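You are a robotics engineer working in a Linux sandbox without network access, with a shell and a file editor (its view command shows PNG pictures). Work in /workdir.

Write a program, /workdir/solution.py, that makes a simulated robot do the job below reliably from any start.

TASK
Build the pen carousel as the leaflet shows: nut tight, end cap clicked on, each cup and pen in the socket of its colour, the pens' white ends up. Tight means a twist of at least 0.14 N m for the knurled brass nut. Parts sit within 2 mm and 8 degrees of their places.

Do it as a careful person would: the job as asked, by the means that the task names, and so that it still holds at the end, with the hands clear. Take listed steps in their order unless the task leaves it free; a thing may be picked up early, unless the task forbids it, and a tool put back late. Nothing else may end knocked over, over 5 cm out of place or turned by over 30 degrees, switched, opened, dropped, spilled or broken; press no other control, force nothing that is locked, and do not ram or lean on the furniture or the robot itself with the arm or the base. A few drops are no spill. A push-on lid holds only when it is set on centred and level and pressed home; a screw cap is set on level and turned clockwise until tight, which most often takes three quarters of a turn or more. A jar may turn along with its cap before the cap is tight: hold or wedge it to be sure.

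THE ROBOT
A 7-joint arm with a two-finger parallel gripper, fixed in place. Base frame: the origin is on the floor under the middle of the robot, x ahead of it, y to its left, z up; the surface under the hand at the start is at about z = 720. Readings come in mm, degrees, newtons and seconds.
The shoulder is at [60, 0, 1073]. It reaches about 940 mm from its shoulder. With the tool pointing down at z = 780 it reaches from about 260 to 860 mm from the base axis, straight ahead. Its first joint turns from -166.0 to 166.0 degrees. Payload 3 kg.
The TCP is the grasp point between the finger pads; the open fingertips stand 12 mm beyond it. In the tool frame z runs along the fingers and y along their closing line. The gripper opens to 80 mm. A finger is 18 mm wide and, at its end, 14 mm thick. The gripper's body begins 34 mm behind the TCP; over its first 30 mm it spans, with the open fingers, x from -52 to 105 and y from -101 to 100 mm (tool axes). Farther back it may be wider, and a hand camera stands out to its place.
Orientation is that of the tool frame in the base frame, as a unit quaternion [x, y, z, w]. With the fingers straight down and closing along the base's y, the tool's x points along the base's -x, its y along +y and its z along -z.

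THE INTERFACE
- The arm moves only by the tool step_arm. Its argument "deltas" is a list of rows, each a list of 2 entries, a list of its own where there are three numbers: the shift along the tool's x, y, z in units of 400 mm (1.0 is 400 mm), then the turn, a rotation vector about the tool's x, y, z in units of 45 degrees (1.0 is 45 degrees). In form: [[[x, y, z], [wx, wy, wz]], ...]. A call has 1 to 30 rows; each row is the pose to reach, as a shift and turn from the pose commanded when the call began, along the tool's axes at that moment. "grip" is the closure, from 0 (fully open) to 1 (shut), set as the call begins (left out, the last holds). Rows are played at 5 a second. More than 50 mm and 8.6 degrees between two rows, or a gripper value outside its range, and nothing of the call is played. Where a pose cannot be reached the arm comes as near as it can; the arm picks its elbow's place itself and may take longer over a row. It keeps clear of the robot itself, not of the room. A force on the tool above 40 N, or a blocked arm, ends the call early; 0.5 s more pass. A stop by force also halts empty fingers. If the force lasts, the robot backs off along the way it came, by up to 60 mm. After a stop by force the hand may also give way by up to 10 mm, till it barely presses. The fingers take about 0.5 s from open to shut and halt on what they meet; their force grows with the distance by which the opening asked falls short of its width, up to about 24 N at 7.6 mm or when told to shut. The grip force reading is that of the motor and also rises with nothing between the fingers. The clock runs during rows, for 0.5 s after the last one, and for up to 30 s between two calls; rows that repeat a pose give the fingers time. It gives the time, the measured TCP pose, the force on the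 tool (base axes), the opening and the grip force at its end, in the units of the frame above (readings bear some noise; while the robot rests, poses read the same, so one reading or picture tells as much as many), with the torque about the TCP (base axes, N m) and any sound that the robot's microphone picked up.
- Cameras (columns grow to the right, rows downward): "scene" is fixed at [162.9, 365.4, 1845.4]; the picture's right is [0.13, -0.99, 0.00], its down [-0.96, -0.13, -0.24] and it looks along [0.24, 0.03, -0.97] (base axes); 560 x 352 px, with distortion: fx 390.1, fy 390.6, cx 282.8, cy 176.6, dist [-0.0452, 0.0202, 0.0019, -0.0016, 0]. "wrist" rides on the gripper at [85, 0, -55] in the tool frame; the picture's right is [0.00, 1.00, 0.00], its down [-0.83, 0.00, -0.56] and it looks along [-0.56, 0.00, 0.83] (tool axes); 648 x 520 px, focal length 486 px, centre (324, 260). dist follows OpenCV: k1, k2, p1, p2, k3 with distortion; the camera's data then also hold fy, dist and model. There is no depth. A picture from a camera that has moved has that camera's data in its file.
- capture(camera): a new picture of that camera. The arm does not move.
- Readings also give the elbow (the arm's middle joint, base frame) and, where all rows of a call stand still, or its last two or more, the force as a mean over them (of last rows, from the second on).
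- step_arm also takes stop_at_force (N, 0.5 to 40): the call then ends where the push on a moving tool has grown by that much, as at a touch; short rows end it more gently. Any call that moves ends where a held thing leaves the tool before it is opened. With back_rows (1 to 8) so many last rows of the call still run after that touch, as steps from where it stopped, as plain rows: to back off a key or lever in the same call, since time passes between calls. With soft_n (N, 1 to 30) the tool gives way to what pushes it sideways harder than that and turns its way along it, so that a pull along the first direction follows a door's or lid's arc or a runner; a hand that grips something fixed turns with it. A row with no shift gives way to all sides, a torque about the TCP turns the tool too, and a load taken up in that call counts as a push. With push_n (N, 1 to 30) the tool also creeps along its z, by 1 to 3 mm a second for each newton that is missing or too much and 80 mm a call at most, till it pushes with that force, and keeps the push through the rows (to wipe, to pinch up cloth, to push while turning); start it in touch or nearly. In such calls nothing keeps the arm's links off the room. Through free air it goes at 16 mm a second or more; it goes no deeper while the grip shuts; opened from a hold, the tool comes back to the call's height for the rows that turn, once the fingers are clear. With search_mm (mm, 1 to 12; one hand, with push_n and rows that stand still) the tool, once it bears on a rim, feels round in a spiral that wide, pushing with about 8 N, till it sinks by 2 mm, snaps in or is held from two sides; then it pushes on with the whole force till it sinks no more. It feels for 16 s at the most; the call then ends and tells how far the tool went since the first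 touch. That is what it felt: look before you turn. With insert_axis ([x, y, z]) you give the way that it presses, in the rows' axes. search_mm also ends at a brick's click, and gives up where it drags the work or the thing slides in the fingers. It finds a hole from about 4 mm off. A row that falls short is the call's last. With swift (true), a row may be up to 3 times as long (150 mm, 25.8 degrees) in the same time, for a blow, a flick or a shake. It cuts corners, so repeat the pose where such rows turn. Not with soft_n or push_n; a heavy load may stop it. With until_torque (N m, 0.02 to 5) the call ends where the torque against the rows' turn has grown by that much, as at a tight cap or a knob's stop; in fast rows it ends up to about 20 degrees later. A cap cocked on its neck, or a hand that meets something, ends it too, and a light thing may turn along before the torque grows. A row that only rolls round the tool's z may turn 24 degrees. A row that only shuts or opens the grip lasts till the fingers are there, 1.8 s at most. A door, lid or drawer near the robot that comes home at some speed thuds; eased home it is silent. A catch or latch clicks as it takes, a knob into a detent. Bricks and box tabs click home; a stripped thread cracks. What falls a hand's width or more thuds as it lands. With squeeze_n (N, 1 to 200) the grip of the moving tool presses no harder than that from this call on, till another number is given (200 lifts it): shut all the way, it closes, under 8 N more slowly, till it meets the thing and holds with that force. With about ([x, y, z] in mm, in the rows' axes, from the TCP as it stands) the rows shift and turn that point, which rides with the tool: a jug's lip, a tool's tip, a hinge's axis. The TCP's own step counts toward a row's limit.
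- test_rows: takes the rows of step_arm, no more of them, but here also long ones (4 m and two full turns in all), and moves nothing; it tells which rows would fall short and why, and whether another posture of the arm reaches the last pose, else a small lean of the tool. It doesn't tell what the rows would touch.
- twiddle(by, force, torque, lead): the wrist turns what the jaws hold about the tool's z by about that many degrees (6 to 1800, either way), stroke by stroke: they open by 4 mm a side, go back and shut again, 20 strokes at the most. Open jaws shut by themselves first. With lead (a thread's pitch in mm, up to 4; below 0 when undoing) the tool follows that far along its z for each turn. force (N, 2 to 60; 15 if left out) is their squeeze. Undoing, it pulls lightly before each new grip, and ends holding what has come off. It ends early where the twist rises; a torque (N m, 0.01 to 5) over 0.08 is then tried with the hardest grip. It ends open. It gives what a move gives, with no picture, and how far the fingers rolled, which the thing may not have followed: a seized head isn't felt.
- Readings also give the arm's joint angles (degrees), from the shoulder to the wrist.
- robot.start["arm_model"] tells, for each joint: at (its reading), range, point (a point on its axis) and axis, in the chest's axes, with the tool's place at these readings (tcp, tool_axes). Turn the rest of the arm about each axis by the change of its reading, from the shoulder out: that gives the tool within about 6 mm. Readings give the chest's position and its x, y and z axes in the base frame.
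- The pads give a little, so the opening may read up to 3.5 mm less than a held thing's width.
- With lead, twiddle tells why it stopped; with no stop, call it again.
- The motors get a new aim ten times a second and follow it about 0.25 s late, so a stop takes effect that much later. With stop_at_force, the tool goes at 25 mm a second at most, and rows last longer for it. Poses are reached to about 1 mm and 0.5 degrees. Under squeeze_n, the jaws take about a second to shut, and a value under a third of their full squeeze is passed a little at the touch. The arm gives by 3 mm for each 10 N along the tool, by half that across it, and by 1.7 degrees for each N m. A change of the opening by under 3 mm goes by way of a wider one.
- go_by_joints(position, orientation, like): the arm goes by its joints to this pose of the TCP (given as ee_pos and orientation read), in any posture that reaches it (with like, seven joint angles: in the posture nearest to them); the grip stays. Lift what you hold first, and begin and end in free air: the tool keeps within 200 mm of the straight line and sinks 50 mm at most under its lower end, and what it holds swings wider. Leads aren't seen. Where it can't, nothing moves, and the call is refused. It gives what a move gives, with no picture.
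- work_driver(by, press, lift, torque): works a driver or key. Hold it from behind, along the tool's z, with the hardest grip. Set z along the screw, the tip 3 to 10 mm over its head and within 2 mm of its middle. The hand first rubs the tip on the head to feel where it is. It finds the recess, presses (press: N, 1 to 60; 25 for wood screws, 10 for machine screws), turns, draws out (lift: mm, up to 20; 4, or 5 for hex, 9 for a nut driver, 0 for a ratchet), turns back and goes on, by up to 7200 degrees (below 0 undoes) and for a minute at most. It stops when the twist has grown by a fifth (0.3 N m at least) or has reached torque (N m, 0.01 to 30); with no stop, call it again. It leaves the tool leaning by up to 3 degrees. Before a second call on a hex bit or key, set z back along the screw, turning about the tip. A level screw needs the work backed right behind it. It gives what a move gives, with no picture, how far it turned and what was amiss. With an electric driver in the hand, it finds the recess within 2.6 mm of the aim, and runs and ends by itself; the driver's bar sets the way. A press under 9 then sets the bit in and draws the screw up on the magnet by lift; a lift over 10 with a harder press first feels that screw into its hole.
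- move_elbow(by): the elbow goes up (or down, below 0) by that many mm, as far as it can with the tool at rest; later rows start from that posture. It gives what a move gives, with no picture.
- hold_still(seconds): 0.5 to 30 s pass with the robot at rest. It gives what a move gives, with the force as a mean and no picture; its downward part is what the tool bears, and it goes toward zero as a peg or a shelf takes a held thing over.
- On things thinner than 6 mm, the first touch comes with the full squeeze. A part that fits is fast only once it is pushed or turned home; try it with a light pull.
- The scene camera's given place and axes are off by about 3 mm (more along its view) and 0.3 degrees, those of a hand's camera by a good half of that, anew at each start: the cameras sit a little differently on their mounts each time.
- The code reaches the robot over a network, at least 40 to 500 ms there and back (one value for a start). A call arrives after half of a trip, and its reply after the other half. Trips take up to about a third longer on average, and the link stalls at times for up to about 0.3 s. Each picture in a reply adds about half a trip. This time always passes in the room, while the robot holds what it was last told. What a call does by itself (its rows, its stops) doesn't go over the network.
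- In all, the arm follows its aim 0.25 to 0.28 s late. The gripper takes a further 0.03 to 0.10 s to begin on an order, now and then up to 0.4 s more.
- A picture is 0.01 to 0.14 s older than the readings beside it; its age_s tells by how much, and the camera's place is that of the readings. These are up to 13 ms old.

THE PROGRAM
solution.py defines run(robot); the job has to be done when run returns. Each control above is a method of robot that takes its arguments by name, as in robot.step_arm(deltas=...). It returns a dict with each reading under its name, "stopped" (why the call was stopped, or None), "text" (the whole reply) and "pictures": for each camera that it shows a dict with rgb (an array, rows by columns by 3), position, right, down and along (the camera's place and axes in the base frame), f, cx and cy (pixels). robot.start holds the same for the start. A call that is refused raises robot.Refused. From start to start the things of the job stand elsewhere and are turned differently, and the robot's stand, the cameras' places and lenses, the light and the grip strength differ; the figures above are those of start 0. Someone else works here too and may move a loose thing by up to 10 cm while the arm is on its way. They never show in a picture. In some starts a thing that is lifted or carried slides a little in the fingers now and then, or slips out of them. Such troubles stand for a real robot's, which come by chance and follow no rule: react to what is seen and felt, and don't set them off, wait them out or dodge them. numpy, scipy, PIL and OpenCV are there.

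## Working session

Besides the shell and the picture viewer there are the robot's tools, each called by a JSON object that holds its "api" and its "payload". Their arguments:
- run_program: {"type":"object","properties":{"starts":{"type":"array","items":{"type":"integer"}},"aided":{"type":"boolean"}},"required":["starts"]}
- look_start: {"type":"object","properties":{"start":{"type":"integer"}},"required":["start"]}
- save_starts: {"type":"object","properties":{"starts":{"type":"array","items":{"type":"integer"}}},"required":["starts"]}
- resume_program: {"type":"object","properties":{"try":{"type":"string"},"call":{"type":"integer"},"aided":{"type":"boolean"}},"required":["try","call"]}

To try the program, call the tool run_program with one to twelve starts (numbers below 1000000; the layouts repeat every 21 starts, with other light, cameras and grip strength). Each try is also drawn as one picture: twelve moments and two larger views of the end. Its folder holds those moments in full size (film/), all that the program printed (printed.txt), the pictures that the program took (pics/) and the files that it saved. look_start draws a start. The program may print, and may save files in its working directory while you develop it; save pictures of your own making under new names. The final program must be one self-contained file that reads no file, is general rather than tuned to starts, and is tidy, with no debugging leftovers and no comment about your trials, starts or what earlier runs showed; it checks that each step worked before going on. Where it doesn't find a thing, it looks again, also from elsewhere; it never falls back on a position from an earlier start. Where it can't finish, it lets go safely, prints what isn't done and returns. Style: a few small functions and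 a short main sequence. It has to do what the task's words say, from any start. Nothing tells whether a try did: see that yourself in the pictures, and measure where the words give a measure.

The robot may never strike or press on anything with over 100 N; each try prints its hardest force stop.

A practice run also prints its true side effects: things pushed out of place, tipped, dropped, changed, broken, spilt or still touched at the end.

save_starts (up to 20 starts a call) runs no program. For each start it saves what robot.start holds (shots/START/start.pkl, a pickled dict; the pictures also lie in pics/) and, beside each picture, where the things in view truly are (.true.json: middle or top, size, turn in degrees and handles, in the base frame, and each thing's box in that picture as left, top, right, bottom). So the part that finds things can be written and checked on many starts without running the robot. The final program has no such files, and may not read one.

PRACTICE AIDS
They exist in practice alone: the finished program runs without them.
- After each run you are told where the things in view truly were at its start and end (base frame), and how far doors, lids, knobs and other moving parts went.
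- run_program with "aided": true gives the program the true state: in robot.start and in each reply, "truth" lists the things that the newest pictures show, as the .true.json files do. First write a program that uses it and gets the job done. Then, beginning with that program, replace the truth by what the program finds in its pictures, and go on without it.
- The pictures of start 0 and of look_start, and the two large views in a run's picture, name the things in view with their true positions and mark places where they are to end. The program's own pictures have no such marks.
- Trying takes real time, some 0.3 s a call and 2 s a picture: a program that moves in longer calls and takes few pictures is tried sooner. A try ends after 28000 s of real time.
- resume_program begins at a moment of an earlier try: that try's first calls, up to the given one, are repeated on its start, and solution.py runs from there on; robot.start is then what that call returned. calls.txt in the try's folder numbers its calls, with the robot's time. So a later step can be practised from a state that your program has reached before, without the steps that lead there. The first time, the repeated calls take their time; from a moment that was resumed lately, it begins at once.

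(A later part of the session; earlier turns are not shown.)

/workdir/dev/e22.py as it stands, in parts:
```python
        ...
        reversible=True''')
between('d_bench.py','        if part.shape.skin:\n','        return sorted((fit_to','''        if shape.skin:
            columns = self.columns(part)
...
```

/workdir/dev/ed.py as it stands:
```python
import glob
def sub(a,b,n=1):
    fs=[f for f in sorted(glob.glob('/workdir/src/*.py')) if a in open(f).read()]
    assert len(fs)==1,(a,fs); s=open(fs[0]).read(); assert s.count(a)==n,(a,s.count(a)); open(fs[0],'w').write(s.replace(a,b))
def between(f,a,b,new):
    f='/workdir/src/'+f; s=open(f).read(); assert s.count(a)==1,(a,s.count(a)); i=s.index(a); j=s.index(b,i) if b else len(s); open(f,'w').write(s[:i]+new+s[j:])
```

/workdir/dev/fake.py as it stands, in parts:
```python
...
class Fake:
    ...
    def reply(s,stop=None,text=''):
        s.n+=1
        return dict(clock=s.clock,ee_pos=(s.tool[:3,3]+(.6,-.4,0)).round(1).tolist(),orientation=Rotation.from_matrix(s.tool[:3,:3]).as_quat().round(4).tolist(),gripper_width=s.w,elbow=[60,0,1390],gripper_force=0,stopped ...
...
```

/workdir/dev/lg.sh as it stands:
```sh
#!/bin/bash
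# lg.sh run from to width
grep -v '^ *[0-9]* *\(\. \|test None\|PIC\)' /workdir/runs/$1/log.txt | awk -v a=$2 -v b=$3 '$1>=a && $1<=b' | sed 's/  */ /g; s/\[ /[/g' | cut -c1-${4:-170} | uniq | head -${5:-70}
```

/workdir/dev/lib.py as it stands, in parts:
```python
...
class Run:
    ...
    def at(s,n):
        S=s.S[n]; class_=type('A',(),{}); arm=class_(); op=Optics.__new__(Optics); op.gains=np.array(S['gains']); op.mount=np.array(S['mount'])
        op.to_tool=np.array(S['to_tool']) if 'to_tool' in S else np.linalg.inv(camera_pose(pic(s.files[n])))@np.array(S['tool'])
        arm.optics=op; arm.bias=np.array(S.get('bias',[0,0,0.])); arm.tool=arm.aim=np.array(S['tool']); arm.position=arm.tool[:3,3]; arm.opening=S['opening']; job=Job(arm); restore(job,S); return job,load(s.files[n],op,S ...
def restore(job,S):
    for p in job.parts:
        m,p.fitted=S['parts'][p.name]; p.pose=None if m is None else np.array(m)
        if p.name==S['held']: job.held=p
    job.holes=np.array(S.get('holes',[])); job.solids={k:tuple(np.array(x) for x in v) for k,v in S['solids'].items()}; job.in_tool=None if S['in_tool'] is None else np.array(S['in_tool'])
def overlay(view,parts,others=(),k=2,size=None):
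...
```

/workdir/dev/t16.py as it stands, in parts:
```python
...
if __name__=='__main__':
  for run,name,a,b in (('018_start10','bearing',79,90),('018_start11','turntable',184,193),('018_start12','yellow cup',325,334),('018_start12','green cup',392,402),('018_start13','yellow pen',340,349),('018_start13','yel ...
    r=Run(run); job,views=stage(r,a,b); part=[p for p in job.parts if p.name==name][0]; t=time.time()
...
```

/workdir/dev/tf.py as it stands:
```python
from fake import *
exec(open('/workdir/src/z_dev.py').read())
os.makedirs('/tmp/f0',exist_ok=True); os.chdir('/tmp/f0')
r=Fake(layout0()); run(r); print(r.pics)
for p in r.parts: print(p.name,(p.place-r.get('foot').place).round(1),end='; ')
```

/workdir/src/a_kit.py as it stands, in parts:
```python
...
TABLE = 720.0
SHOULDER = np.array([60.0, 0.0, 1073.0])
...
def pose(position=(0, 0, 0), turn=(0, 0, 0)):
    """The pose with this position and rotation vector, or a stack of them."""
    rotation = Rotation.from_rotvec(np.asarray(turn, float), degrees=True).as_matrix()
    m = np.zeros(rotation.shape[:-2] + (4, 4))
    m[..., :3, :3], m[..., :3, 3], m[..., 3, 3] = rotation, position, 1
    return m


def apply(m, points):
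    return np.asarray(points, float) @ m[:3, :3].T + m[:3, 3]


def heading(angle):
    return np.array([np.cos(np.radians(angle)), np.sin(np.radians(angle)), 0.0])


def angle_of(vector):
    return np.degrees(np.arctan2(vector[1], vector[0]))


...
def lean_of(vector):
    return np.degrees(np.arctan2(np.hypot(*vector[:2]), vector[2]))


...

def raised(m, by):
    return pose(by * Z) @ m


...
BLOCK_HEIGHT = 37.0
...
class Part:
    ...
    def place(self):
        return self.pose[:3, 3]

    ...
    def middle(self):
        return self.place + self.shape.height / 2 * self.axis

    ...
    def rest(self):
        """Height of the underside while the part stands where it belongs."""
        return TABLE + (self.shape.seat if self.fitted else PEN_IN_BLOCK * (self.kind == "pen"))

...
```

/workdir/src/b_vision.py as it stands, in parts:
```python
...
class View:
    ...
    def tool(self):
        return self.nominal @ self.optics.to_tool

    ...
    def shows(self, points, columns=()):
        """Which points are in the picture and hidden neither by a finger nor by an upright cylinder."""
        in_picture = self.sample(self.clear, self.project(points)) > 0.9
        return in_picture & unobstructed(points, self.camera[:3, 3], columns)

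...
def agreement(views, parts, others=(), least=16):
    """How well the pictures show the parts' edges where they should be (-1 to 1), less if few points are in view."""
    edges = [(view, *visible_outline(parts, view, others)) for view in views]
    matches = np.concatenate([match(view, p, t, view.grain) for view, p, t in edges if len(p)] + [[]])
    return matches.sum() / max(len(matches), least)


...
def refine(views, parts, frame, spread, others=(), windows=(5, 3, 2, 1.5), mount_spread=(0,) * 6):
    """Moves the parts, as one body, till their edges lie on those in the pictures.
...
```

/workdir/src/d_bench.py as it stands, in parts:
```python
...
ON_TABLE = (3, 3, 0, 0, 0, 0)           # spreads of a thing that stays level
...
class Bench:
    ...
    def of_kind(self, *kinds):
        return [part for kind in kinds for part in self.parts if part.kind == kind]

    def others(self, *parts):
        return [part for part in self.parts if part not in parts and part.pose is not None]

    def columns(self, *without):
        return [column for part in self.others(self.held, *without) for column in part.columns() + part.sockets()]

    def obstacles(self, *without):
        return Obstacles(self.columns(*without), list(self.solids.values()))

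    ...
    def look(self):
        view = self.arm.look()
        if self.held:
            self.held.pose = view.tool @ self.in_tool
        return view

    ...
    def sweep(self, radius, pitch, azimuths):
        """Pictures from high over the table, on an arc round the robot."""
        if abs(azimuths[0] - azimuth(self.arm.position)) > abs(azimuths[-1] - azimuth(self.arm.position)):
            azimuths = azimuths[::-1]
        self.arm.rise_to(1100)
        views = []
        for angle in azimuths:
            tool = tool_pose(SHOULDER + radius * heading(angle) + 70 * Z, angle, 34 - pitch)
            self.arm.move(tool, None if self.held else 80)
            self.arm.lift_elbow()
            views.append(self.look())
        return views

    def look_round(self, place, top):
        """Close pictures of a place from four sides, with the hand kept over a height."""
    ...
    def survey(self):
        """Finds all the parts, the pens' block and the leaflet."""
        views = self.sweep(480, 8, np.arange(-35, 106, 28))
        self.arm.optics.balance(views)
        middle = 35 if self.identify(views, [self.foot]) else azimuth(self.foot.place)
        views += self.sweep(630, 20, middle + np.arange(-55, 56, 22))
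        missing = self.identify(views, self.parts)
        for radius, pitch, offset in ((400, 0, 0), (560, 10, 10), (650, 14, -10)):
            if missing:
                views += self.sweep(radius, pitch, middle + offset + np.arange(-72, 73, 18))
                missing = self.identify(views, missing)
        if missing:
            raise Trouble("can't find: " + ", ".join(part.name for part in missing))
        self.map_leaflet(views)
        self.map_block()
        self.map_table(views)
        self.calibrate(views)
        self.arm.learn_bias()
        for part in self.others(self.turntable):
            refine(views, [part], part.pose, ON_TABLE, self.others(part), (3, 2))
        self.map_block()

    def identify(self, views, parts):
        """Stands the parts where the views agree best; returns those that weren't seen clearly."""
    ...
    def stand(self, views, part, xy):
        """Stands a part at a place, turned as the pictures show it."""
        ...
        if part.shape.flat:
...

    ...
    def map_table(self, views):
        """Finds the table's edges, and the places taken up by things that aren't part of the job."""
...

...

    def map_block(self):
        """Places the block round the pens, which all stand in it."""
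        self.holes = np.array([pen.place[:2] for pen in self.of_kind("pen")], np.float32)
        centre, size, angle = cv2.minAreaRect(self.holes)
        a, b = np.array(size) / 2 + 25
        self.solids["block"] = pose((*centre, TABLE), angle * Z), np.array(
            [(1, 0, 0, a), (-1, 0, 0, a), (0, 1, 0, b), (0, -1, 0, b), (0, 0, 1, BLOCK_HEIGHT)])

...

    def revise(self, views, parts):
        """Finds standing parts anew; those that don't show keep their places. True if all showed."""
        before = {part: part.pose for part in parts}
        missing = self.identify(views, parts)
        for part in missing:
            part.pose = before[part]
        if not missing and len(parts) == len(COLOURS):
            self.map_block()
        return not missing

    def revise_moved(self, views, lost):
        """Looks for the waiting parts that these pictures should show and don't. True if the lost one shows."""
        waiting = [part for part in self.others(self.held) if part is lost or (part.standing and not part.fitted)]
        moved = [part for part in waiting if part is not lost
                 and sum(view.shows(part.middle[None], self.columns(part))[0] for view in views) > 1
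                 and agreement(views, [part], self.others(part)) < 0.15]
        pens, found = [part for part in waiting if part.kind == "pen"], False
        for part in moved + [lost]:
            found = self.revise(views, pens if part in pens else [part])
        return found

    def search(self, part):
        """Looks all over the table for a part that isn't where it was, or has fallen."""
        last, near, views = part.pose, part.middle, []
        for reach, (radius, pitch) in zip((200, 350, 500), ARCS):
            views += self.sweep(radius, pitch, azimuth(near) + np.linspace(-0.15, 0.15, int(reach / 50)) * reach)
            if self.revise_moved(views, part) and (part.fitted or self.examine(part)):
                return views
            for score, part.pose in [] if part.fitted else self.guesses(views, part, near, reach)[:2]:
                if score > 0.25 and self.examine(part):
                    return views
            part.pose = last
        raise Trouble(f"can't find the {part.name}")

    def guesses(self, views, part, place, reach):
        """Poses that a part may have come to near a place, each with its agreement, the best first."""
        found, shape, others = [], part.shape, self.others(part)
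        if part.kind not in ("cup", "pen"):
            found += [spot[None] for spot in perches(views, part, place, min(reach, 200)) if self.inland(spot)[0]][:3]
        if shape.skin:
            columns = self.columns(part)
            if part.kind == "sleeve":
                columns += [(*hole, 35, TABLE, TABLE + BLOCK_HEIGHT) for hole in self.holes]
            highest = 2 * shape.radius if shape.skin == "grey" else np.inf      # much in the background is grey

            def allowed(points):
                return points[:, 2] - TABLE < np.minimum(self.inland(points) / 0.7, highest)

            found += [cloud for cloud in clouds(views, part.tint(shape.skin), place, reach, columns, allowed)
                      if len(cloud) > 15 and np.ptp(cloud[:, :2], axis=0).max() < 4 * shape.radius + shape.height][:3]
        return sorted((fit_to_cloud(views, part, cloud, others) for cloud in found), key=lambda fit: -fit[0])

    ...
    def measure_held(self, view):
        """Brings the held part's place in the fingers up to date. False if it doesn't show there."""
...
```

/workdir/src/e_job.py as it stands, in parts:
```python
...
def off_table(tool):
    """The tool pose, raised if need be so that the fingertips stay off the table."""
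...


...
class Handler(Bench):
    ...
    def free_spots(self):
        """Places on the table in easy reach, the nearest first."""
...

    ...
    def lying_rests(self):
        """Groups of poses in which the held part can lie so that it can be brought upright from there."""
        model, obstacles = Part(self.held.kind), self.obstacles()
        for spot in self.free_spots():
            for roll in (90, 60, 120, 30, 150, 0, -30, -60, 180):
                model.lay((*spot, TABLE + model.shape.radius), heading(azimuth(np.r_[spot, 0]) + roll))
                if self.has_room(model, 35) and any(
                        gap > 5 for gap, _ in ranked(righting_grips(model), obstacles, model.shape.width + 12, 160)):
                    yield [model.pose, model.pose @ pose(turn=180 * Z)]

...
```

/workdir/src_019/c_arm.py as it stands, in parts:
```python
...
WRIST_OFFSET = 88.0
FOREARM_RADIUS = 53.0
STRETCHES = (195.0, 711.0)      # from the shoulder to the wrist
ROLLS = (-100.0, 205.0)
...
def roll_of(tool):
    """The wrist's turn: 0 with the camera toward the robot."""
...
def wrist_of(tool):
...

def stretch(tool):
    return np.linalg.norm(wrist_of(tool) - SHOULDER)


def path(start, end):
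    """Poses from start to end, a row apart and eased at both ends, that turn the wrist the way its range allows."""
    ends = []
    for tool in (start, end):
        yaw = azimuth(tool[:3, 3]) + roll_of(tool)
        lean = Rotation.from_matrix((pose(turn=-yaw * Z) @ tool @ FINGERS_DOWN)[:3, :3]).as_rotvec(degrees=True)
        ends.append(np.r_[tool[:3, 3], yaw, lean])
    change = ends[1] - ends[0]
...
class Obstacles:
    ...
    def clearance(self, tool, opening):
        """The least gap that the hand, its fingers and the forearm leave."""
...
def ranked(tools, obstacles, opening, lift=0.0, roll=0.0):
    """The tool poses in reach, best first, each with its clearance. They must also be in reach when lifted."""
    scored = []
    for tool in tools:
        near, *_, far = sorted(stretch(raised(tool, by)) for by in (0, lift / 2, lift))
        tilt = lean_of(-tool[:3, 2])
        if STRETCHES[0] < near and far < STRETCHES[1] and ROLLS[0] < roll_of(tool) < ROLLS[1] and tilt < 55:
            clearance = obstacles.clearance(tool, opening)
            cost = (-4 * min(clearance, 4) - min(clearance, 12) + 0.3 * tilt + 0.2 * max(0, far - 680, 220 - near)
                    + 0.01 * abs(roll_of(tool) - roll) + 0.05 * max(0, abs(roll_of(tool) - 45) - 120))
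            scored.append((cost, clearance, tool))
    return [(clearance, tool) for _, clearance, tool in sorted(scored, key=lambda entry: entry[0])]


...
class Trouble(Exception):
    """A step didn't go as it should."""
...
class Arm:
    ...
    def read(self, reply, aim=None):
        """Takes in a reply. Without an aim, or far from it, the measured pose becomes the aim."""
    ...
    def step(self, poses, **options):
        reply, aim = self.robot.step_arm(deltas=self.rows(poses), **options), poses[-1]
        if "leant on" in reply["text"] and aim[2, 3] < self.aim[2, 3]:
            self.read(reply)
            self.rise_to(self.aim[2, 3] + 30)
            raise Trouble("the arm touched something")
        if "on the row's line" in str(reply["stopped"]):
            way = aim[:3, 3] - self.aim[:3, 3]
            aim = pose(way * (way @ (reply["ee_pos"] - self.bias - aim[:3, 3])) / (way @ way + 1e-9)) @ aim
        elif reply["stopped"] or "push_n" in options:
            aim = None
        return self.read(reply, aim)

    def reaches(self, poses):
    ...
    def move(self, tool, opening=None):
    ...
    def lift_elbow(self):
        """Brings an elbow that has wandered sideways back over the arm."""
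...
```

```bash
cd /workdir; dev/lg.sh 021_start11 50 250 175 300 | grep -v 'revise_moved\|identify\|! fit\|! insert\|find_carousel\|best_way\|measure_car\|locate\|< pick\|< search\|< recover\|> examine\|< take' | head -60; grep -n 'farther' -B8 runs/021_start11/log.txt | cut -c1-200 | head -14
```

```text
 55 DROP
 56 > search red pen[591.9 -262.2 748. ]124.2/19.8 t=134
 65 < sort_pens = False [0.97, 0.88, 0.92, 0.89, 0.91, 0.62, 0.7, 0.67, 0.54, 0.65]
 77 < examine red pen[585.1 -252.8 726. ]124.2/90.0 = True middle [547.2 -196.9 726. ] axis [-0.56 0.83 0. ] TRUE [547.0, -198.0, 726.0] yaw 34.0 tilt 90 [0.5, 0.15, 0.62, 0.6
 77 > pick red pen[585.1 -252.8 726. ]124.2/90.0 t=174
 78 < first_in_reach = [579. -243.8 733.9]roll-31tilt-0.0 clear [37.0] 
 82 < measure red pen[585. -252.2 726. ]124.2/90.0 = True [0.84, 0.84]
 84 < measure red pen[584.8 -251.9 726. ]124.3/90.0 = True [0.9, 0.9]
 88 > put_down t=195
 90 < measure_held = True in_tool [-10.23 0.3 7.8 ] axis [57.3 -0. ] [0.92, 0.55]
 90 < first_in_reach = None clear [] 
 91 < first_in_reach = [537.7 -212.4 733.8]roll180tilt-0.5 clear [36.5] 
 98 < lower_to = True 
 100 < put_down = None 
 100 > pick red pen[528.2 -208.5 726. ]127.1/90.0 t=220
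 101 < first_in_reach = [619.5 -249.1 737.4]roll0tilt44.0 clear [10.8] 
 105 < measure red pen[529.3 -201.9 726. ]127.3/90.0 = True [0.24, 0.65]
 106 < first_in_reach = [620.8 -242.3 737.4]roll-0tilt44.0 clear [10.8] 
 108 < measure red pen[529.4 -201.8 726. ]127.3/90.0 = True [0.65, 0.65]
 110 < measure red pen[529.7 -202. 726. ]127.2/90.0 = True [0.65, 0.65]
 114 > put_down t=239
 116 < measure_held = True in_tool [62.1 -0.21 79.82] axis [-39.8 0.3] [0.83, 0.84]
 117 < first_in_reach = [602.2 -243.7 820.6]roll10tilt-44.0 clear [37.0] 
 122 < lower_to = True 
 124 < put_down = None 
 124 > pick red pen[612.7 -246.1 720. ]-15.0/0.0 t=257
 125 < first_in_reach = [612.7 -246.1 848. ]roll16tilt-0.0 clear [37.0] 
 129 < measure red pen[612.7 -246.1 720. ]-15.0/0.0 = False [-0.04, 0.11]
 129 ! pick Trouble("it isn't where it was")
 129 > recover red pen[612.7 -246.1 720. ]-15.0/0.0 t=267
 129 > search red pen[612.7 -246.1 720. ]-15.0/0.0 t=267
 153 < examine red pen[619.4 -253.8 726. ]-43.8/90.0 = True middle [668.1 -300.5 726. ] axis [0.72 -0.69 0. ] TRUE [668.0, -302.0, 726.0] yaw -134.0 tilt 90 [0.59, 0.1, 0.65, 
 157 > pick red pen[619.4 -253.8 726. ]-43.8/90.0 t=321
 158 < first_in_reach = [709. -339.8 733.9]roll-16tilt-0.0 clear [37.0] 
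 162 < measure red pen[619. -254.1 726. ]-43.6/90.0 = True [0.72, 0.72]
 164 < measure red pen[619.7 -254.2 726. ]-43.8/90.0 = True [0.86, 0.86]
 168 > put_down t=338
 170 < measure_held = True in_tool [124.37 0.39 6.12] axis [-57.3 0. ] [0.79, 0.71]
 170 < first_in_reach = None clear [] 
 171 < first_in_reach = [615.5 -282.6 733.8]roll180tilt-0.7 clear [37.0] 
 178 < lower_to = True 
 180 < put_down = None 
 180 > pick red pen[726. -339.4 726. ]153.0/90.0 t=365
 181 < first_in_reach = [636.9 -294. 737.3]roll180tilt47.0 clear [6.2] 
 184 < measure red pen[725.7 -339.7 726. ]153.1/90.0 = True [0.59, 0.59]
 186 < measure red pen[725.5 -339.9 726. ]153.0/90.0 = True [0.58, 0.58]
 190 ! take Refused('row 1 steps farther than a row can; nothing moved')
 190 ! pick Refused('row 1 steps farther than a row can; nothing moved')
 190 > recover red pen[725.5 -339.9 726. ]153.0/90.0 t=378
 190 > search red pen[725.5 -339.9 726. ]153.0/90.0 t=378
 200 < sort_pens = True [0.97, 0.88, 0.92, 0.89, 0.68, 0.65, 0.69, 0.72, 0.66]
 212 < examine red pen[609.3 -345.9 742. ]0.0/94.0 = False middle [542. -345.9 737.3] axis [-1. -0. -0.07] TRUE [665.0, -311.0, 726.0] yaw 63.0 tilt 90 [-0.01, 0.23, 0.1]
 227 < examine red pen[726.1 -340.1 726. ]153.0/90.0 = True middle [665.9 -309.4 726. ] axis [-0.89 0.45 0. ] TRUE [665.0, -311.0, 726.0] yaw 63.0 tilt 90 [0.54, 0.34, 0.64, 0
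 230 > pick red pen[726.1 -340.1 726. ]153.0/90.0 t=461
 231 < first_in_reach = [684. -318.6 733.9]roll0tilt-0.0 clear [16.2] 
 234 < measure red pen[726.1 -339.7 726. ]153.0/90.0 = True [0.65, 0.65]
 236 < measure red pen[725.9 -340.1 726. ]153.0/90.0 = True [0.76, 0.76]
 240 > put_down t=476
 242 < measure_held = True in_tool [-46.68 -0.01 7.72] axis [57.3 -0. ] [0.77, 0.81]
 242 < first_in_reach = None clear [] 
425- 184  < locate red pen[ 725.7 -339.7  726. ]153.1/90.0 = True  
426- 185  . step5 {'grip': 0.7} [636.2, -294.3, 835.5] F[-0.3, 0.7, 0.1] w24.3 j-1 out of reach, approached as far as the arm can: row 2 (row 2: joint 6 at its end (1 is at the shoulder); short by 10.
427- 186  PIC
428- 186  < measure red pen[ 725.5 -339.9  726. ]153.0/90.0 = True  [0.58, 0.58]
429- 187   . step2  [637.3, -296.4, 831.9] F[0.0, 0.0, -0.8] w24.3 j-1 
430- 188   . step30 {'stop_at_force': 8} [637.9, -297.9, 822.7] F[0.6, -0.1, 0.0] w24.3 j-0 out of reach, approached as far as the arm can: row 4 (row 4: joint 6 at its end (1 is at the shoulder); sho
431- 189   . step30 {'stop_at_force': 5} [638.2, -297.9, 819.5] F[-0.1, 0.2, -0.4] w24.3 j-3 out of reach, approached as far as the arm can: row 7 (row 7: joint 6 at its end (1 is at the shoulder); sh
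432- 190   . step30 {'stop_at_force': 5} [638.4, -298.1, 814.4] F[0.3, -0.7, 0.5] w24.3 j1 out of reach, approached as far as the arm can: row 1 (row 1: joint 6 at its end (1 is at the shoulder); shor
433: 190   ! take Refused('row 1 steps farther than a row can; nothing moved')
434: 190  ! pick Refused('row 1 steps farther than a row can; nothing moved')
```

```bash
cd /workdir; dev/lg.sh 021_start19 380 640 150 400 | grep 'pick\|first_in_reach = \[\|test\|TRUE\|!' | grep -v '< pick\|< search' | sed 's/orange pen//' | cut -c1-140 | head -50
```

```text
 383 < first_in_reach = [689.7 -0.3 849.2]roll30tilt0.1 clear [37.0] 
 389 > pick [590.8 257.8 728. ]0.0/0.0 t=808
 390 < first_in_reach = [590.8 257.8 856. ]roll49tilt-0.0 clear [11.9] 
 425 < examine [748.2 -96.6 690. ]101.9/73.0 = False middle [734.8 -33.5 709.8] axis [-0.2 0.94 0.29] TRUE [733.0, -38.0, 726.0] yaw 9.0 til
 441 < examine [742.2 -104.6 726. ]98.5/90.0 = True middle [732.2 -37.8 726. ] axis [-0.15 0.99 0. ] TRUE [733.0, -38.0, 726.0] yaw 9.0 tilt
 441 > pick [742.2 -104.6 726. ]98.5/90.0 t=919
 442 < first_in_reach = [735.2 -57.9 733.9]roll103tilt-0.0 clear [16.0] 
 454 < first_in_reach = [733.9 -70.7 736.7]roll180tilt-3.9 clear [16.7] 
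 462 > pick [778.5 -75.5 726. ]174.0/90.0 t=962
 463 < first_in_reach = [679.1 -65.1 737.3]roll180tilt47.0 clear [7.2] 
 471 ! take Refused('row 1 steps farther than a row can; nothing moved')
 471 ! pick Refused('row 1 steps farther than a row can; nothing moved')
 495 < examine [778.9 -79.7 726. ]174.8/90.0 = True middle [711.6 -73.6 726. ] axis [-1. 0.09 0. ] TRUE [712.0, -74.0, 726.0] yaw 85.0 tilt 
 499 > pick [778.9 -79.7 726. ]174.8/90.0 t=1036
 500 < first_in_reach = [731.8 -75.4 733.9]roll1tilt-0.0 clear [15.6] 
 512 < first_in_reach = [731.4 -70.6 733.8]roll0tilt-0.6 clear [14.5] 
 520 > pick [778.5 -75.5 726. ]-34.9/90.0 t=1076
 521 < first_in_reach = [731.6 -70.6 733.9]roll0tilt-0.0 clear [15.9] 
 534 < first_in_reach = [730.6 -70.5 733.9]roll0tilt-1.0 clear [12.9] 
 542 > pick [778.5 -75.5 726. ]-34.9/90.0 t=1114
 543 < first_in_reach = [731.6 -70.6 733.9]roll0tilt-0.0 clear [15.9] 
 556 < first_in_reach = [731.7 -70.6 733.8]roll0tilt-0.5 clear [15.1] 
 564 > pick [778.5 -75.5 726. ]-34.9/90.0 t=1149
 565 < first_in_reach = [731.6 -70.6 733.9]roll0tilt-0.0 clear [15.9] 
 578 < first_in_reach = [731.3 -70.6 734.6]roll0tilt-0.9 clear [13.9] 
 607 < examine [779.6 -76.6 726. ]173.7/90.0 = True middle [712.5 -69.1 726. ] axis [-0.99 0.11 0. ] TRUE [713.0, -69.0, 726.0] yaw 84.0 til
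 611 > pick [779.6 -76.6 726. ]173.7/90.0 t=1239
 612 < first_in_reach = [768.8 -75.4 733.9]roll-0tilt-0.0 clear [36.0] 
 624 < first_in_reach = [767.1 -74.5 733.8]roll0tilt-0.1 clear [35.6] 
 631 > pick [778.5 -75.5 726. ]-34.9/90.0 t=1279
 632 < first_in_reach = [731.6 -70.6 733.9]roll0tilt-0.0 clear [15.9] 
```

```bash
cd /workdir; grep -c 'out of reach' runs/01[6-9]*/log.txt runs/021*/log.txt | grep -v ':0' | tr '\n' ' '; grep -h 'out of reach' runs/01[6-9]*/log.txt | cut -c1-260 | head -8; sed -n 415,425p runs/021_start11/log.txt | cut -c1-330; cat > dev/t26.py <<'E'
from lib import *
def bend(tool):
    w=wrist_of(tool); line=w-SHOULDER; d=np.linalg.norm(line)
    a=np.degrees(np.arccos(np.clip((392.8**2+d*d-326.6**2)/(2*392.8*d),-1,1)))
    out=heading(angle_of(line)); pitch=np.degrees(np.arctan2(line[2],np.hypot(*line[:2])))-a+12.1
    f=np.cos(np.radians(pitch))*out+np.sin(np.radians(pitch))*Z; n=np.sin(np.radians(pitch))*out-np.cos(np.radians(pitch))*Z
    t=tool[:3,2]; return np.degrees([np.arctan2(t@n,t@f),np.arcsin(t@np.cross(Z,out))])
for name in ('021_start11','021_start19','019_start16','021_start13','021_start17'):
    r=Run(name); last=None
    for i,(nm,kw,rep) in enumerate(r.calls,1):
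        if nm=='step_arm':
            t=pose(rep['ee_pos'],Rotation.from_quat(rep['orientation']).as_rotvec(degrees=True)); j=np.array(rep['joint angles']); bad='out of reach' in rep['text']
            if (lean_of(-t[:3,2])>38 and kw.get('grip')==1) or bad or (i==20 and name=='021_start11'): print(name,i,t[:3,3].round(),'roll %.0f'%roll_of(t),j.round(),bend(t).round(),'BAD'*bad)
E
cd dev; python t26.py
```

```text
runs/016_start1/log.txt:14 runs/016_start3/log.txt:14 runs/016_start6/log.txt:13 runs/016_start9/log.txt:14 runs/017_start2/log.txt:22 runs/017_start5/log.txt:20 runs/017_start7/log.txt:11 runs/017_start8/log.txt:16 runs/018_start10/log.txt:28 runs/018_start11/log.txt:10 runs/018_start12/log.txt:37 runs/018_start13/log.txt:29 runs/019_start11/log.txt:51 runs/019_start13/log.txt:33 runs/019_start14/log.txt:125 runs/019_start16/log.txt:32 runs/021_start11/log.txt:23 runs/021_start13/log.txt:27 runs/021_start17/log.txt:25 runs/021_start19/log.txt:45   15  . move0 {'by': 150} [690.4, -24.3, 1143.4] F[-0.3, -0.2, 0.0] w80.2 j-24 out of reach, approached as far as the arm can: row 1
  31   . move0 {'by': 150} [243.5, 609.8, 900.4] F[-0.5, -0.4, 0.2] w80.2 j17 out of reach, approached as far as the arm can: row 1
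  36   . move0 {'by': 150} [244.1, 610.7, 899.5] F[1.0, 0.3, 0.0] w80.2 j22 out of reach, approached as far as the arm can: row 1
  39   . move0 {'by': 150} [244.8, 610.2, 899.9] F[-0.3, -0.9, 0.0] w80.2 j2 out of reach, approached as far as the arm can: row 1
  46    . move0 {'by': 150} [548.6, 414.5, 894.8] F[0.2, -0.5, 0.3] w80.2 j-27 out of reach, approached as far as the arm can: row 1
  57    . move0 {'by': 150} [748.8, 116.6, 906.5] F[-0.7, 0.8, -0.6] w35.3 j-8 out of reach, approached as far as the arm can: row 1
  76   . move0 {'by': 150} [437.5, 504.8, 876.4] F[-0.5, 0.0, -0.8] w43.2 j19 out of reach, approached as far as the arm can: row 1
  90   . move0 {'by': 150} [243.2, 611.9, 924.0] F[-0.3, -0.6, -0.8] w80.0 j12 out of reach, approached as far as the arm can: row 1
 179  . step1 {'grip': 0.72} [615.4, -285.0, 734.2] F[-0.4, 0.5, 0.3] w21.4 j3 
 180  . step6  [615.1, -283.7, 895.7] F[1.0, 1.0, -0.1] w21.4 j6 
 180 < put_down  = None  
 180 > pick  red pen[ 726.  -339.4  726. ]153.0/90.0 t=365
 181   test None
 181  < first_in_reach  = [ 636.9 -294.   737.3]roll180tilt47.0 clear [6.2] 
 182  . step8 {'grip': 0.0} [636.7, -295.4, 895.4] F[0.6, -0.1, -0.1] w80.1 j-5 
 183  . step3  [637.0, -295.1, 881.9] F[0.4, 0.2, -0.5] w80.1 j-6 
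 184  PIC
 184   < measure red pen[ 725.7 -339.7  726. ]153.1/90.0 = True  [0.59, 0.59]
 184  < locate red pen[ 725.7 -339.7  726. ]153.1/90.0 = True  
021_start11 114 [ 621. -243.  738.] roll -0 [-22.  72.  -2.  51.   2. 100.  -1.] [126.   0.] 
021_start11 121 [ 602. -246.  829.] roll 10 [-52.  38.  27. 136.   1. -33. -23.] [-10.   7.] BAD
021_start11 185 [ 636. -294.  836.] roll 180 [ -26.   39.   -1.  127.   -0.  -33. -180.] [-9. -0.] BAD
021_start11 188 [ 638. -298.  823.] roll 180 [ -27.   41.   -0.  125.   -1.  -33. -179.] [-9.  0.] BAD
021_start11 189 [ 638. -298.  820.] roll 180 [ -26.   42.   -3.  125.   -3.  -33. -176.] [-9.  0.] BAD
021_start11 190 [ 638. -298.  814.] roll 180 [ -28.   42.    1.  125.   -1.  -32. -180.] [-9.  0.] BAD
021_start19 107 [707.  34. 836.] roll 180 [   3.   39.   -0.  127.   -0.  -33. -179.] [-9.  0.] BAD
021_start19 110 [709.  32. 827.] roll 180 [   4.   41.   -1.  126.   -0.  -33. -179.] [-9. -0.] BAD
021_start19 111 [710.  32. 815.] roll 180 [   5.   42.   -2.  125.   -1.  -33. -177.] [-8. -0.] BAD
021_start19 112 [710.  32. 813.] roll 180 [   5.   43.   -2.  124.   -1.  -33. -177.] [-9. -0.] BAD
021_start19 113 [710.  32. 810.] roll 180 [   5.   43.   -2.  124.   -1.  -33. -177.] [-9. -0.] BAD
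021_start19 114 [711.  32. 810.] roll 180 [   5.   43.   -2.  124.   -1.  -33. -177.] [-9. -0.] 
021_start19 278 [660.  46. 739.] roll 149 [   0.   41.    5.  115. -123.   28.  -33.] [ -7. -23.] 
021_start19 359 [689.  14. 738.] roll 149 [  11.   45.   -9.  109. -122.   23.  -26.] [ -7. -24.] 
021_start19 468 [679. -66. 863.] roll 180 [  -9.   33.    4.  134.    2.  -33. -183.] [-9.  0.] BAD
021_start19 470 [679. -68. 861.] roll 180 [  -9.   33.    3.  133.    2.  -33. -183.] [-9.  0.] BAD
021_start19 471 [680. -69. 857.] roll 181 [  -6.   34.   -2.  133.   -3.  -33. -178.] [-9.  1.] BAD
019_start16 168 [698. 203. 924.] roll 90 [ 49.  52. -20.  83. -58.  88. -49.] [128. -68.] 
019_start16 235 [230. 470. 903.] roll 90 [ 82.  31.  11. 119. -69.  97. -27.] [115. -62.] 
019_start16 335 [370. 590. 903.] roll 90 [ 83.  47.  -7.  85. -60.  85. -47.] [107. -63.] 
019_start16 667 [418. 238. 738.] roll 147 [  20.   29.   18.  146. -135.   48.  -14.] [-29. -25.] 
021_start13 111 [721. -77. 738.] roll 118 [  8.  51.  -9.  99. -73.  39. -45.] [ 30. -44.] 
021_start13 191 [701. -32. 738.] roll -57 [-13.  66.   1.  65.  32.  85.  34.] [108.  31.] 
021_start13 294 [ 709. -169.  737.] roll -57 [-24.  75.  -1.  48.  34.  92.  37.] [116.  32.] 
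021_start13 378 [674. -99. 737.] roll 180 [ -42.   50.   30.  110. -164.   23.  -40.] [-20.   0.] 
021_start17 111 [527. 239. 737.] roll 180 [ -42.   63.   53.  132. -164.   39.  -68.] [-33.  -0.] 
021_start17 182 [674. 206. 738.] roll -58 [ 8. 67.  1. 63. 32. 86. 35.] [109.  32.] 
021_start17 261 [659. 226. 737.] roll 117 [ 39.  48. -13. 104. -73.  37. -42.] [ 27. -44.] 
021_start17 340 [510. 259. 737.] roll 121 [ 25.  36.  12. 127. -98.  45. -26.] [ 12. -41.] 
021_start17 419 [567. 230. 737.] roll 87 [ 52.  46. -17. 110. -44.  51. -37.] [ 65. -44.] 
```

```bash
cd /workdir; grep -H 'step.*out of reach' runs/01[6-9]*/log.txt | cut -c6-250 | head; cd dev; cat > e26.py <<'E'
from ed import *
sub('''def stretch(tool):
    return np.linalg.norm(wrist_of(tool) - SHOULDER)
''','''def stretch(tool):
    return np.linalg.norm(wrist_of(tool) - SHOULDER)


def wrist_bend(tool):
    """By how much the fingers point further down and inward than the forearm does."""
    line, length = wrist_of(tool) - SHOULDER, stretch(tool)
    cosine = (FOREARM ** 2 + length ** 2 - UPPER_ARM ** 2) / (2 * FOREARM * length)
    forearm = lean_of(line) + np.degrees(np.arccos(min(cosine, 1))) + FOREARM_KINK
    return np.degrees(np.arctan2(tool[:3, 2] @ heading(angle_of(line)), tool[2, 2])) % 360 - forearm
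''')
sub('''FOREARM_RADIUS = 53.0
''','''UPPER_ARM, FOREARM, FOREARM_RADIUS, FOREARM_KINK = 326.6, 392.8, 53.0, 12.1
LEAST_BEND = -24.0
''')
sub('''        tilt = lean_of(-tool[:3, 2])
        if STRETCHES[0] < near and far < STRETCHES[1] and ROLLS[0] < roll_of(tool) < ROLLS[1] and tilt < 55:
''','''        tilt = lean_of(-tool[:3, 2])
        if (STRETCHES[0] < near and far < STRETCHES[1] and ROLLS[0] < roll_of(tool) < ROLLS[1]
                and tilt < 55 and wrist_bend(tool) > LEAST_BEND):
''')
sub('''        if "on the row's line" in str(reply["stopped"]):
''','''        if "out of reach" in reply["text"] and np.linalg.norm(reply["ee_pos"] - self.bias - aim[:3, 3]) > 4:
            self.read(reply)
            raise Trouble("it is out of the arm's reach")
        if "on the row's line" in str(reply["stopped"]):
''')
E
python e26.py; cat > t27.py <<'E'
from t16 import *
r=Run('021_start11'); job,v=r.at(242); ks=sorted(r.files); j0,_=r.at(ks[17]); views=[r.at(k)[1] for k in ks[:12]]
for w in views: w.optics=j0.arm.optics
j0.held=None; j0.map_table(views); job.edges,job.clutter=j0.edges,j0.clutter; job.span=12; job.measure_held(v)
print(job.in_tool.round(2)); t=time.time(); ob=job.obstacles()
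for rests in itertools.islice(job.lying_rests(),8):
    tools=[rest@np.linalg.inv(job.in_tool) for rest in rests]; print(rests[0][:3,3].round(),[(round(roll_of(q)),round(lean_of(-q[:3,2])),round(stretch(q)),round(wrist_bend(q)),round(ob.clearance(off_table(q),22),1)) for q in tools],round(time.time()-t))
rep=r.calls[184][2]; t=pose(rep['ee_pos'],Rotation.from_quat(rep['orientation']).as_rotvec(degrees=True)); print(wrist_bend(t),rep['joint angles'])
rep=r.calls[113][2]; t=pose(rep['ee_pos'],Rotation.from_quat(rep['orientation']).as_rotvec(degrees=True)); print(wrist_bend(t),rep['joint angles'])
E
python t27.py; grep -c 'first_in_reach.*None' ../runs/021_start11/log.txt;  ../dev/lg.sh 021_start11 242 246 200
```

```text
019_start14/log.txt: 540   . step17 {'grip': 0.0} [-138.1, 342.1, 1143.0] F[0.3, 0.5, 0.4] w79.9 j140 out of reach, approached as far as the arm can: row 16 (row 16: the arm would meet the robot's body; short by 10.0 mm and 2.0 degrees)
[[ -0.02  -0.     1.   -46.68]
 [ -0.     1.    -0.    -0.01]
 [ -1.    -0.    -0.02   7.72]
 [  0.     0.     0.     1.  ]]
-32.778452590254574 [-26.5, 39.1, -0.6, 126.9, -0.3, -32.7, -179.5]
101.44122954009063 [-22.2, 72.2, -2.5, 51.3, 2.2, 100.5, -0.6]
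509
 242 < measure_held = True in_tool [-46.68 -0.01 7.72] axis [57.3 -0. ] [0.77, 0.81]
 242 < first_in_reach = None clear [] 
 242 ! put_down Trouble('no free spot to put it down')
 242 > free_hand t=477
 242 > put_down t=477
 244 < measure_held = True in_tool [-46.68 0.09 7.01] axis [57.3 0. ] [0.73, 0.74]
 244 < first_in_reach = None clear [] 
 244 ! put_down Trouble('no free spot to put it down')
```

```bash
cd /workdir/dev; cat > e27.py <<'E'
from ed import *
between('d_bench.py','    def revise(self','    def search','''    def revise(self, views, parts):
        """Finds a standing part anew, or several that have moved together. True if they show."""
        poses, before = [part.pose for part in parts], np.array([part.place for part in parts])
        if not self.identify(views, parts):
            after = np.array([part.place for part in parts])
            motion = motion_between(before, after)
            if abs(apply(motion, before) - after).max() < 5:
                if parts[0].kind == "pen":
                    self.map_block(apply(motion, self.holes))
                return True
        for part, first in zip(parts, poses):
            part.pose = first
        return False

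    def revise_moved(self, views, lost):
        """Looks for the waiting parts that these pictures should show and don't. True if the lost one shows."""
        waiting = [part for part in self.others(self.held) if part.standing and not part.fitted]
        moved = [part for part in waiting if part is not lost
                 and sum(view.shows(part.middle[None], self.columns(part))[0] for view in views) > 1
                 and agreement(views, [part], self.others(part)) < 0.15]
        pens, found = [part for part in waiting if part.kind == "pen"], False
        for part in moved + [lost]:
            found = self.revise(views, pens) if part in pens else part.kind != "pen" and self.revise(views, [part])
        return found

''')
sub('''def raised(m, by):''','''def motion_between(before, after):
    """The shift and turn in the table's plane that best takes some points to others."""
    a, b = ((points - points.mean(0)) @ (1, 1j, 0) for points in (before, after))
    return pose(after.mean(0), np.angle(b @ a.conj(), deg=True) * Z) @ pose(-before.mean(0))


def raised(m, by):''')
sub('''    def map_block(self):
        """Places the block round the pens, which all stand in it."""
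        self.holes = np.array([pen.place[:2] for pen in self.of_kind("pen")], np.float32)
        centre, size, angle = cv2.minAreaRect(self.holes)
''','''    def map_block(self, holes):
        """Places the block round the holes in which the pens stand."""
        self.holes = np.array(holes)
        centre, size, angle = cv2.minAreaRect(self.holes[:, :2].astype(np.float32))
''')
sub('''        self.map_block()
        self.map_table(views)''','''        self.map_block([pen.place for pen in self.of_kind("pen")])
        self.map_table(views)''')
sub('''            refine(views, [part], part.pose, ON_TABLE, self.others(part), (3, 2))
        self.map_block()
''','''            refine(views, [part], part.pose, ON_TABLE, self.others(part), (3, 2))
        self.map_block([pen.place for pen in self.of_kind("pen")])
''')
sub('[(*hole, 35, TABLE, TABLE + BLOCK_HEIGHT) for hole in self.holes]','[(x, y, 35, TABLE, TABLE + BLOCK_HEIGHT) for x, y, _ in self.holes]')
sub('''            self.arm.move(tool, None if self.held else 80)
            self.arm.lift_elbow()
            views.append(self.look())
        return views

    def look_round''','''            if self.arm.reaches(path(self.arm.aim, tool)):
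                self.arm.move(tool, None if self.held else 80)
                self.arm.lift_elbow()
                views.append(self.look())
        return views

    def look_round''')
sub('''        for spot in self.free_spots():
            for roll in (90''','''        for spot in (spot for spot in self.free_spots() if np.linalg.norm(spot - self.held.middle[:2]) > 30):
            for roll in (90''')
E
python e27.py; sed -i "s/job.holes=np.array(S.get('holes',\[\]));/job.holes=np.array([list(h[:2])+[728.] for h in S.get('holes',[])]);/" lib.py; (time OMP_NUM_THREADS=1 timeout 560 python tf.py) 2>&1 | tail -12 | cut -c1-200
```

```text
real	9m20.025s
user	9m13.436s
sys	0m12.583s
```

```bash
cd /workdir/dev; cat tf.py; wc fake.py; sed -n 1,60p fake.py | cut -c1-220
```

```text
from fake import *
exec(open('/workdir/src/z_dev.py').read())
os.makedirs('/tmp/f0',exist_ok=True); os.chdir('/tmp/f0')
r=Fake(layout0()); run(r); print(r.pics)
for p in r.parts: print(p.name,(p.place-r.get('foot').place).round(1),end='; ')
 101  377 7301 fake.py
from lib import *
import time
RGB=dict(red=(170,25,25),orange=(210,90,15),yellow=(200,160,15),green=(25,110,40),blue=(25,60,150),purple=(80,35,130))
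W_=(225,225,220)
def tubes(p):
    k=p.kind; c=RGB.get(p.colour)
    if k=='foot': return [(0,0,70,0,0,8,(60,60,62)),(0,0,4,0,8,128,(30,30,30))]
    if k=='bearing': return [(0,0,22,18,0,10,(170,170,170)),(0,0,18,9,0,9.8,(40,40,40)),(0,0,9,4.5,0,10,(170,170,170))]
    if k=='turntable':
        L=[(0,0,97.7,4.4,0,6,W_),(0,0,11.5,4.4,6,68,W_)]
        for i,n in enumerate(COLOURS):
            h=heading(60*i); c=RGB[n]; L+=[(70*h[0],70*h[1],25.4,23.3,6,13.8,c),(70*h[0],70*h[1],23.3,0,6,6.3,tuple(.8*np.array(c))),(33*h[0],33*h[1],9.5,6.6,6,11.8,c)]
        return L
    if k=='ring': return [(0,0,44,12,0,6,W_),(0,0,17,12,6,16,W_)]+[(*(33*heading(60*i))[:2],6.6,0,5,6.05,(70,50,40)) for i in range(6)]
    if k=='cup': return [(0,0,22,20,0,42,c),(0,0,20,0,0,2,c)]
    if k=='nut': return [(0,0,14,4.5,0,14,(210,170,50))]
    if k=='collar': return [(0,0,15,4.5,0,9,(130,130,132))]
    if k=='sleeve': return [(0,0,17,13.1,0,46,(200,160,115))]
    if k=='cap': return [(0,0,9,0,0,14,(25,25,27)),(0,0,8.1,0,14,15.3,(55,55,57))]
    if k=='pen': return [(0,0,6,0,0,125,c),(0,0,5.5,0,125,134,W_)]
class Fake:
    class Refused(Exception): pass
    def __init__(s,layout,seed=0):
        s.rng=np.random.default_rng(seed); s.parts=[]; s.clock=0; s.n=0; s.pics=0
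        for n,m in layout['parts'].items():
            w=n.split(); s.parts.append(Part(w[-1],w[0] if len(w)>1 else '',np.array(m)))
        s.leaf=np.array(layout['leaflet']); s.block=np.array(layout['block']); s.bs=layout['bs']
        s.cmd=tool_pose((300,300,1054),0); s.tool=s.cmd; s.w=80; s.held=None; s.mount=pose((.5,2,-1),(.1,-.1,.1)); s.start=s.reply(); s.start['pictures']=s.capture('wrist')['pictures']; s.hook=None
    def reply(s,stop=None,text=''):
        s.n+=1
        return dict(clock=s.clock,ee_pos=(s.tool[:3,3]+(.6,-.4,0)).round(1).tolist(),orientation=Rotation.from_matrix(s.tool[:3,:3]).as_quat().round(4).tolist(),gripper_width=s.w,elbow=[60,0,1390],gripper_force=0,stopped
    def get(s,k): return [p for p in s.parts if p.kind==k][0]
    def test_rows(s,deltas): return {'would fall short':None,'text':'','stopped':None}
    def hold_still(s,seconds): s.clock+=seconds; return s.reply()
    def twiddle(s,by,force,torque,lead):
        n=s.get('nut'); d=min(n.place[2]-821,by/360*1.25); n.pose=raised(n.pose,-d); s.tool=s.cmd=raised(s.cmd,-d); s.clock+=55; s.held=None; s.w=36
        return s.reply(text='rose to the torque' if n.place[2]<821.01 else '')
    def floor(s,p):
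        f=s.get('foot'); d=np.linalg.norm((p.place-f.place)[:2])
        if d<80: return 829 if p.kind=='nut' else TABLE+p.shape.seat
        return p.rest
    def step_arm(s,deltas,grip=None,stop_at_force=None,push_n=None,**kw):
        assert 1<=len(deltas)<=30; prev=np.eye(4); stop=None; text=''
        if grip is not None:
            w=80*(1-grip)
            if s.held and w>s.w+1:
                p=s.held; s.held=None; p.pose=pose((*p.place[:2],s.floor(p)),angle_of(p.pose[:,0])*Z)
            if not s.held:
                for p in s.parts:
                    q=apply(np.linalg.inv(p.pose),s.tool[:3,3])
                    if p.kind!='foot' and w<p.shape.width<=s.w+1 and np.hypot(*q[:2])<7 and p.shape.ledge<q[2]-11<p.shape.height-2:
                        s.held=p; s.inn=np.linalg.inv(s.tool)@p.pose; s.inn[1,3]=0; s.w=p.shape.width-.8; break
                else: s.w=w
        base=s.cmd
        for sh,tu in deltas:
            m=pose(np.array(sh)*400,np.array(tu)*45); d=np.linalg.inv(prev)@m; prev=m
            if np.linalg.norm(m[:3,3]-(m@np.linalg.inv(d))[:3,3])>50 or Rotation.from_matrix(d[:3,:3]).magnitude()>np.radians(8.6): raise s.Refused('long row')
            s.cmd=base@m; s.clock+=.2
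            if stretch(s.cmd)>719: print('FAKE stretched')
            if s.held:
```

```bash
cd /tmp/f0; grep -v '^ *[0-9]* *\(\. \|test None\|PIC\)' log.txt | sed 's/  */ /g' | grep '> fit\|!\|> set_as\|> search' | cut -c1-140 | head -30; tail -3 log.txt | cut -c1-150
```

```text
 49 > fit bearing[257. 467. 720.]0.0/0.0 t=52
 73 > fit turntable[272. 718. 720.]65.0/0.0 t=84
 96 > fit sleeve[508. 337.1 720. ]0.0/0.0 t=117
 119 > fit ring[378. 369.1 720. ]-2.0/0.0 t=145
 142 > fit collar[753.2 334.1 720. ]0.0/0.0 t=171
 166 > fit nut[525.8 426.2 720. ]0.0/0.0 t=201
 194 > fit cap[455.4 447.6 720. ]0.0/0.0 t=344
 218 > fit red cup[446. 248. 720.]0.0/0.0 t=374
 239 > fit orange cup[100. 645. 720.]0.0/0.0 t=401
 259 > fit yellow cup[102. 798. 720.]0.0/0.0 t=428
 279 > fit green cup[673. 175. 720.]0.0/0.0 t=454
 300 > fit blue cup[180. 554. 720.]0.0/0.0 t=481
 320 > fit purple cup[ 49. 694. 720.]0.0/0.0 t=504
 341 > fit red pen[643. 384. 728.]0.0/0.0 t=531
 380 ! check Trouble("it doesn't sit in its place")
 380 ! fit Trouble("it doesn't sit in its place")
 380 > search red pen[438.7 589.2 876. ]154.7/180.0 t=585
 408 > fit red pen[438.8 589.2 876.2]18.6/180.0 t=624
 433 ! pick Trouble("it isn't where it was")
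 433 ! fit Trouble("it isn't where it was")
 433 > search red pen[364.4 344.8 726. ]-61.9/90.0 t=659
 461 > fit red pen[259.8 413. 728. ]-72.3/0.0 t=696
 498 ! check Trouble("it doesn't sit in its place")
 498 ! fit Trouble("it doesn't sit in its place")
 498 > search red pen[435.8 590.3 876. ]-36.6/179.9 t=747
 563 ! search Trouble("can't find the red pen")
 563 ! recover Trouble("can't find the red pen")
 563 > search red pen[435.8 590.3 876. ]-36.6/179.9 t=796
 639 ! search Trouble("can't find the red pen")
 639 ! recover Trouble("can't find the red pen")
1283    . step7 {'grip': 0.0} [103.1, 517.7, 1143.0] F[0, 0, 0] w80.0 j0 
1284    PIC
1284    < revise_moved purple pen[447.6 559.7 883. ]-124.2/179.8 = False  
```

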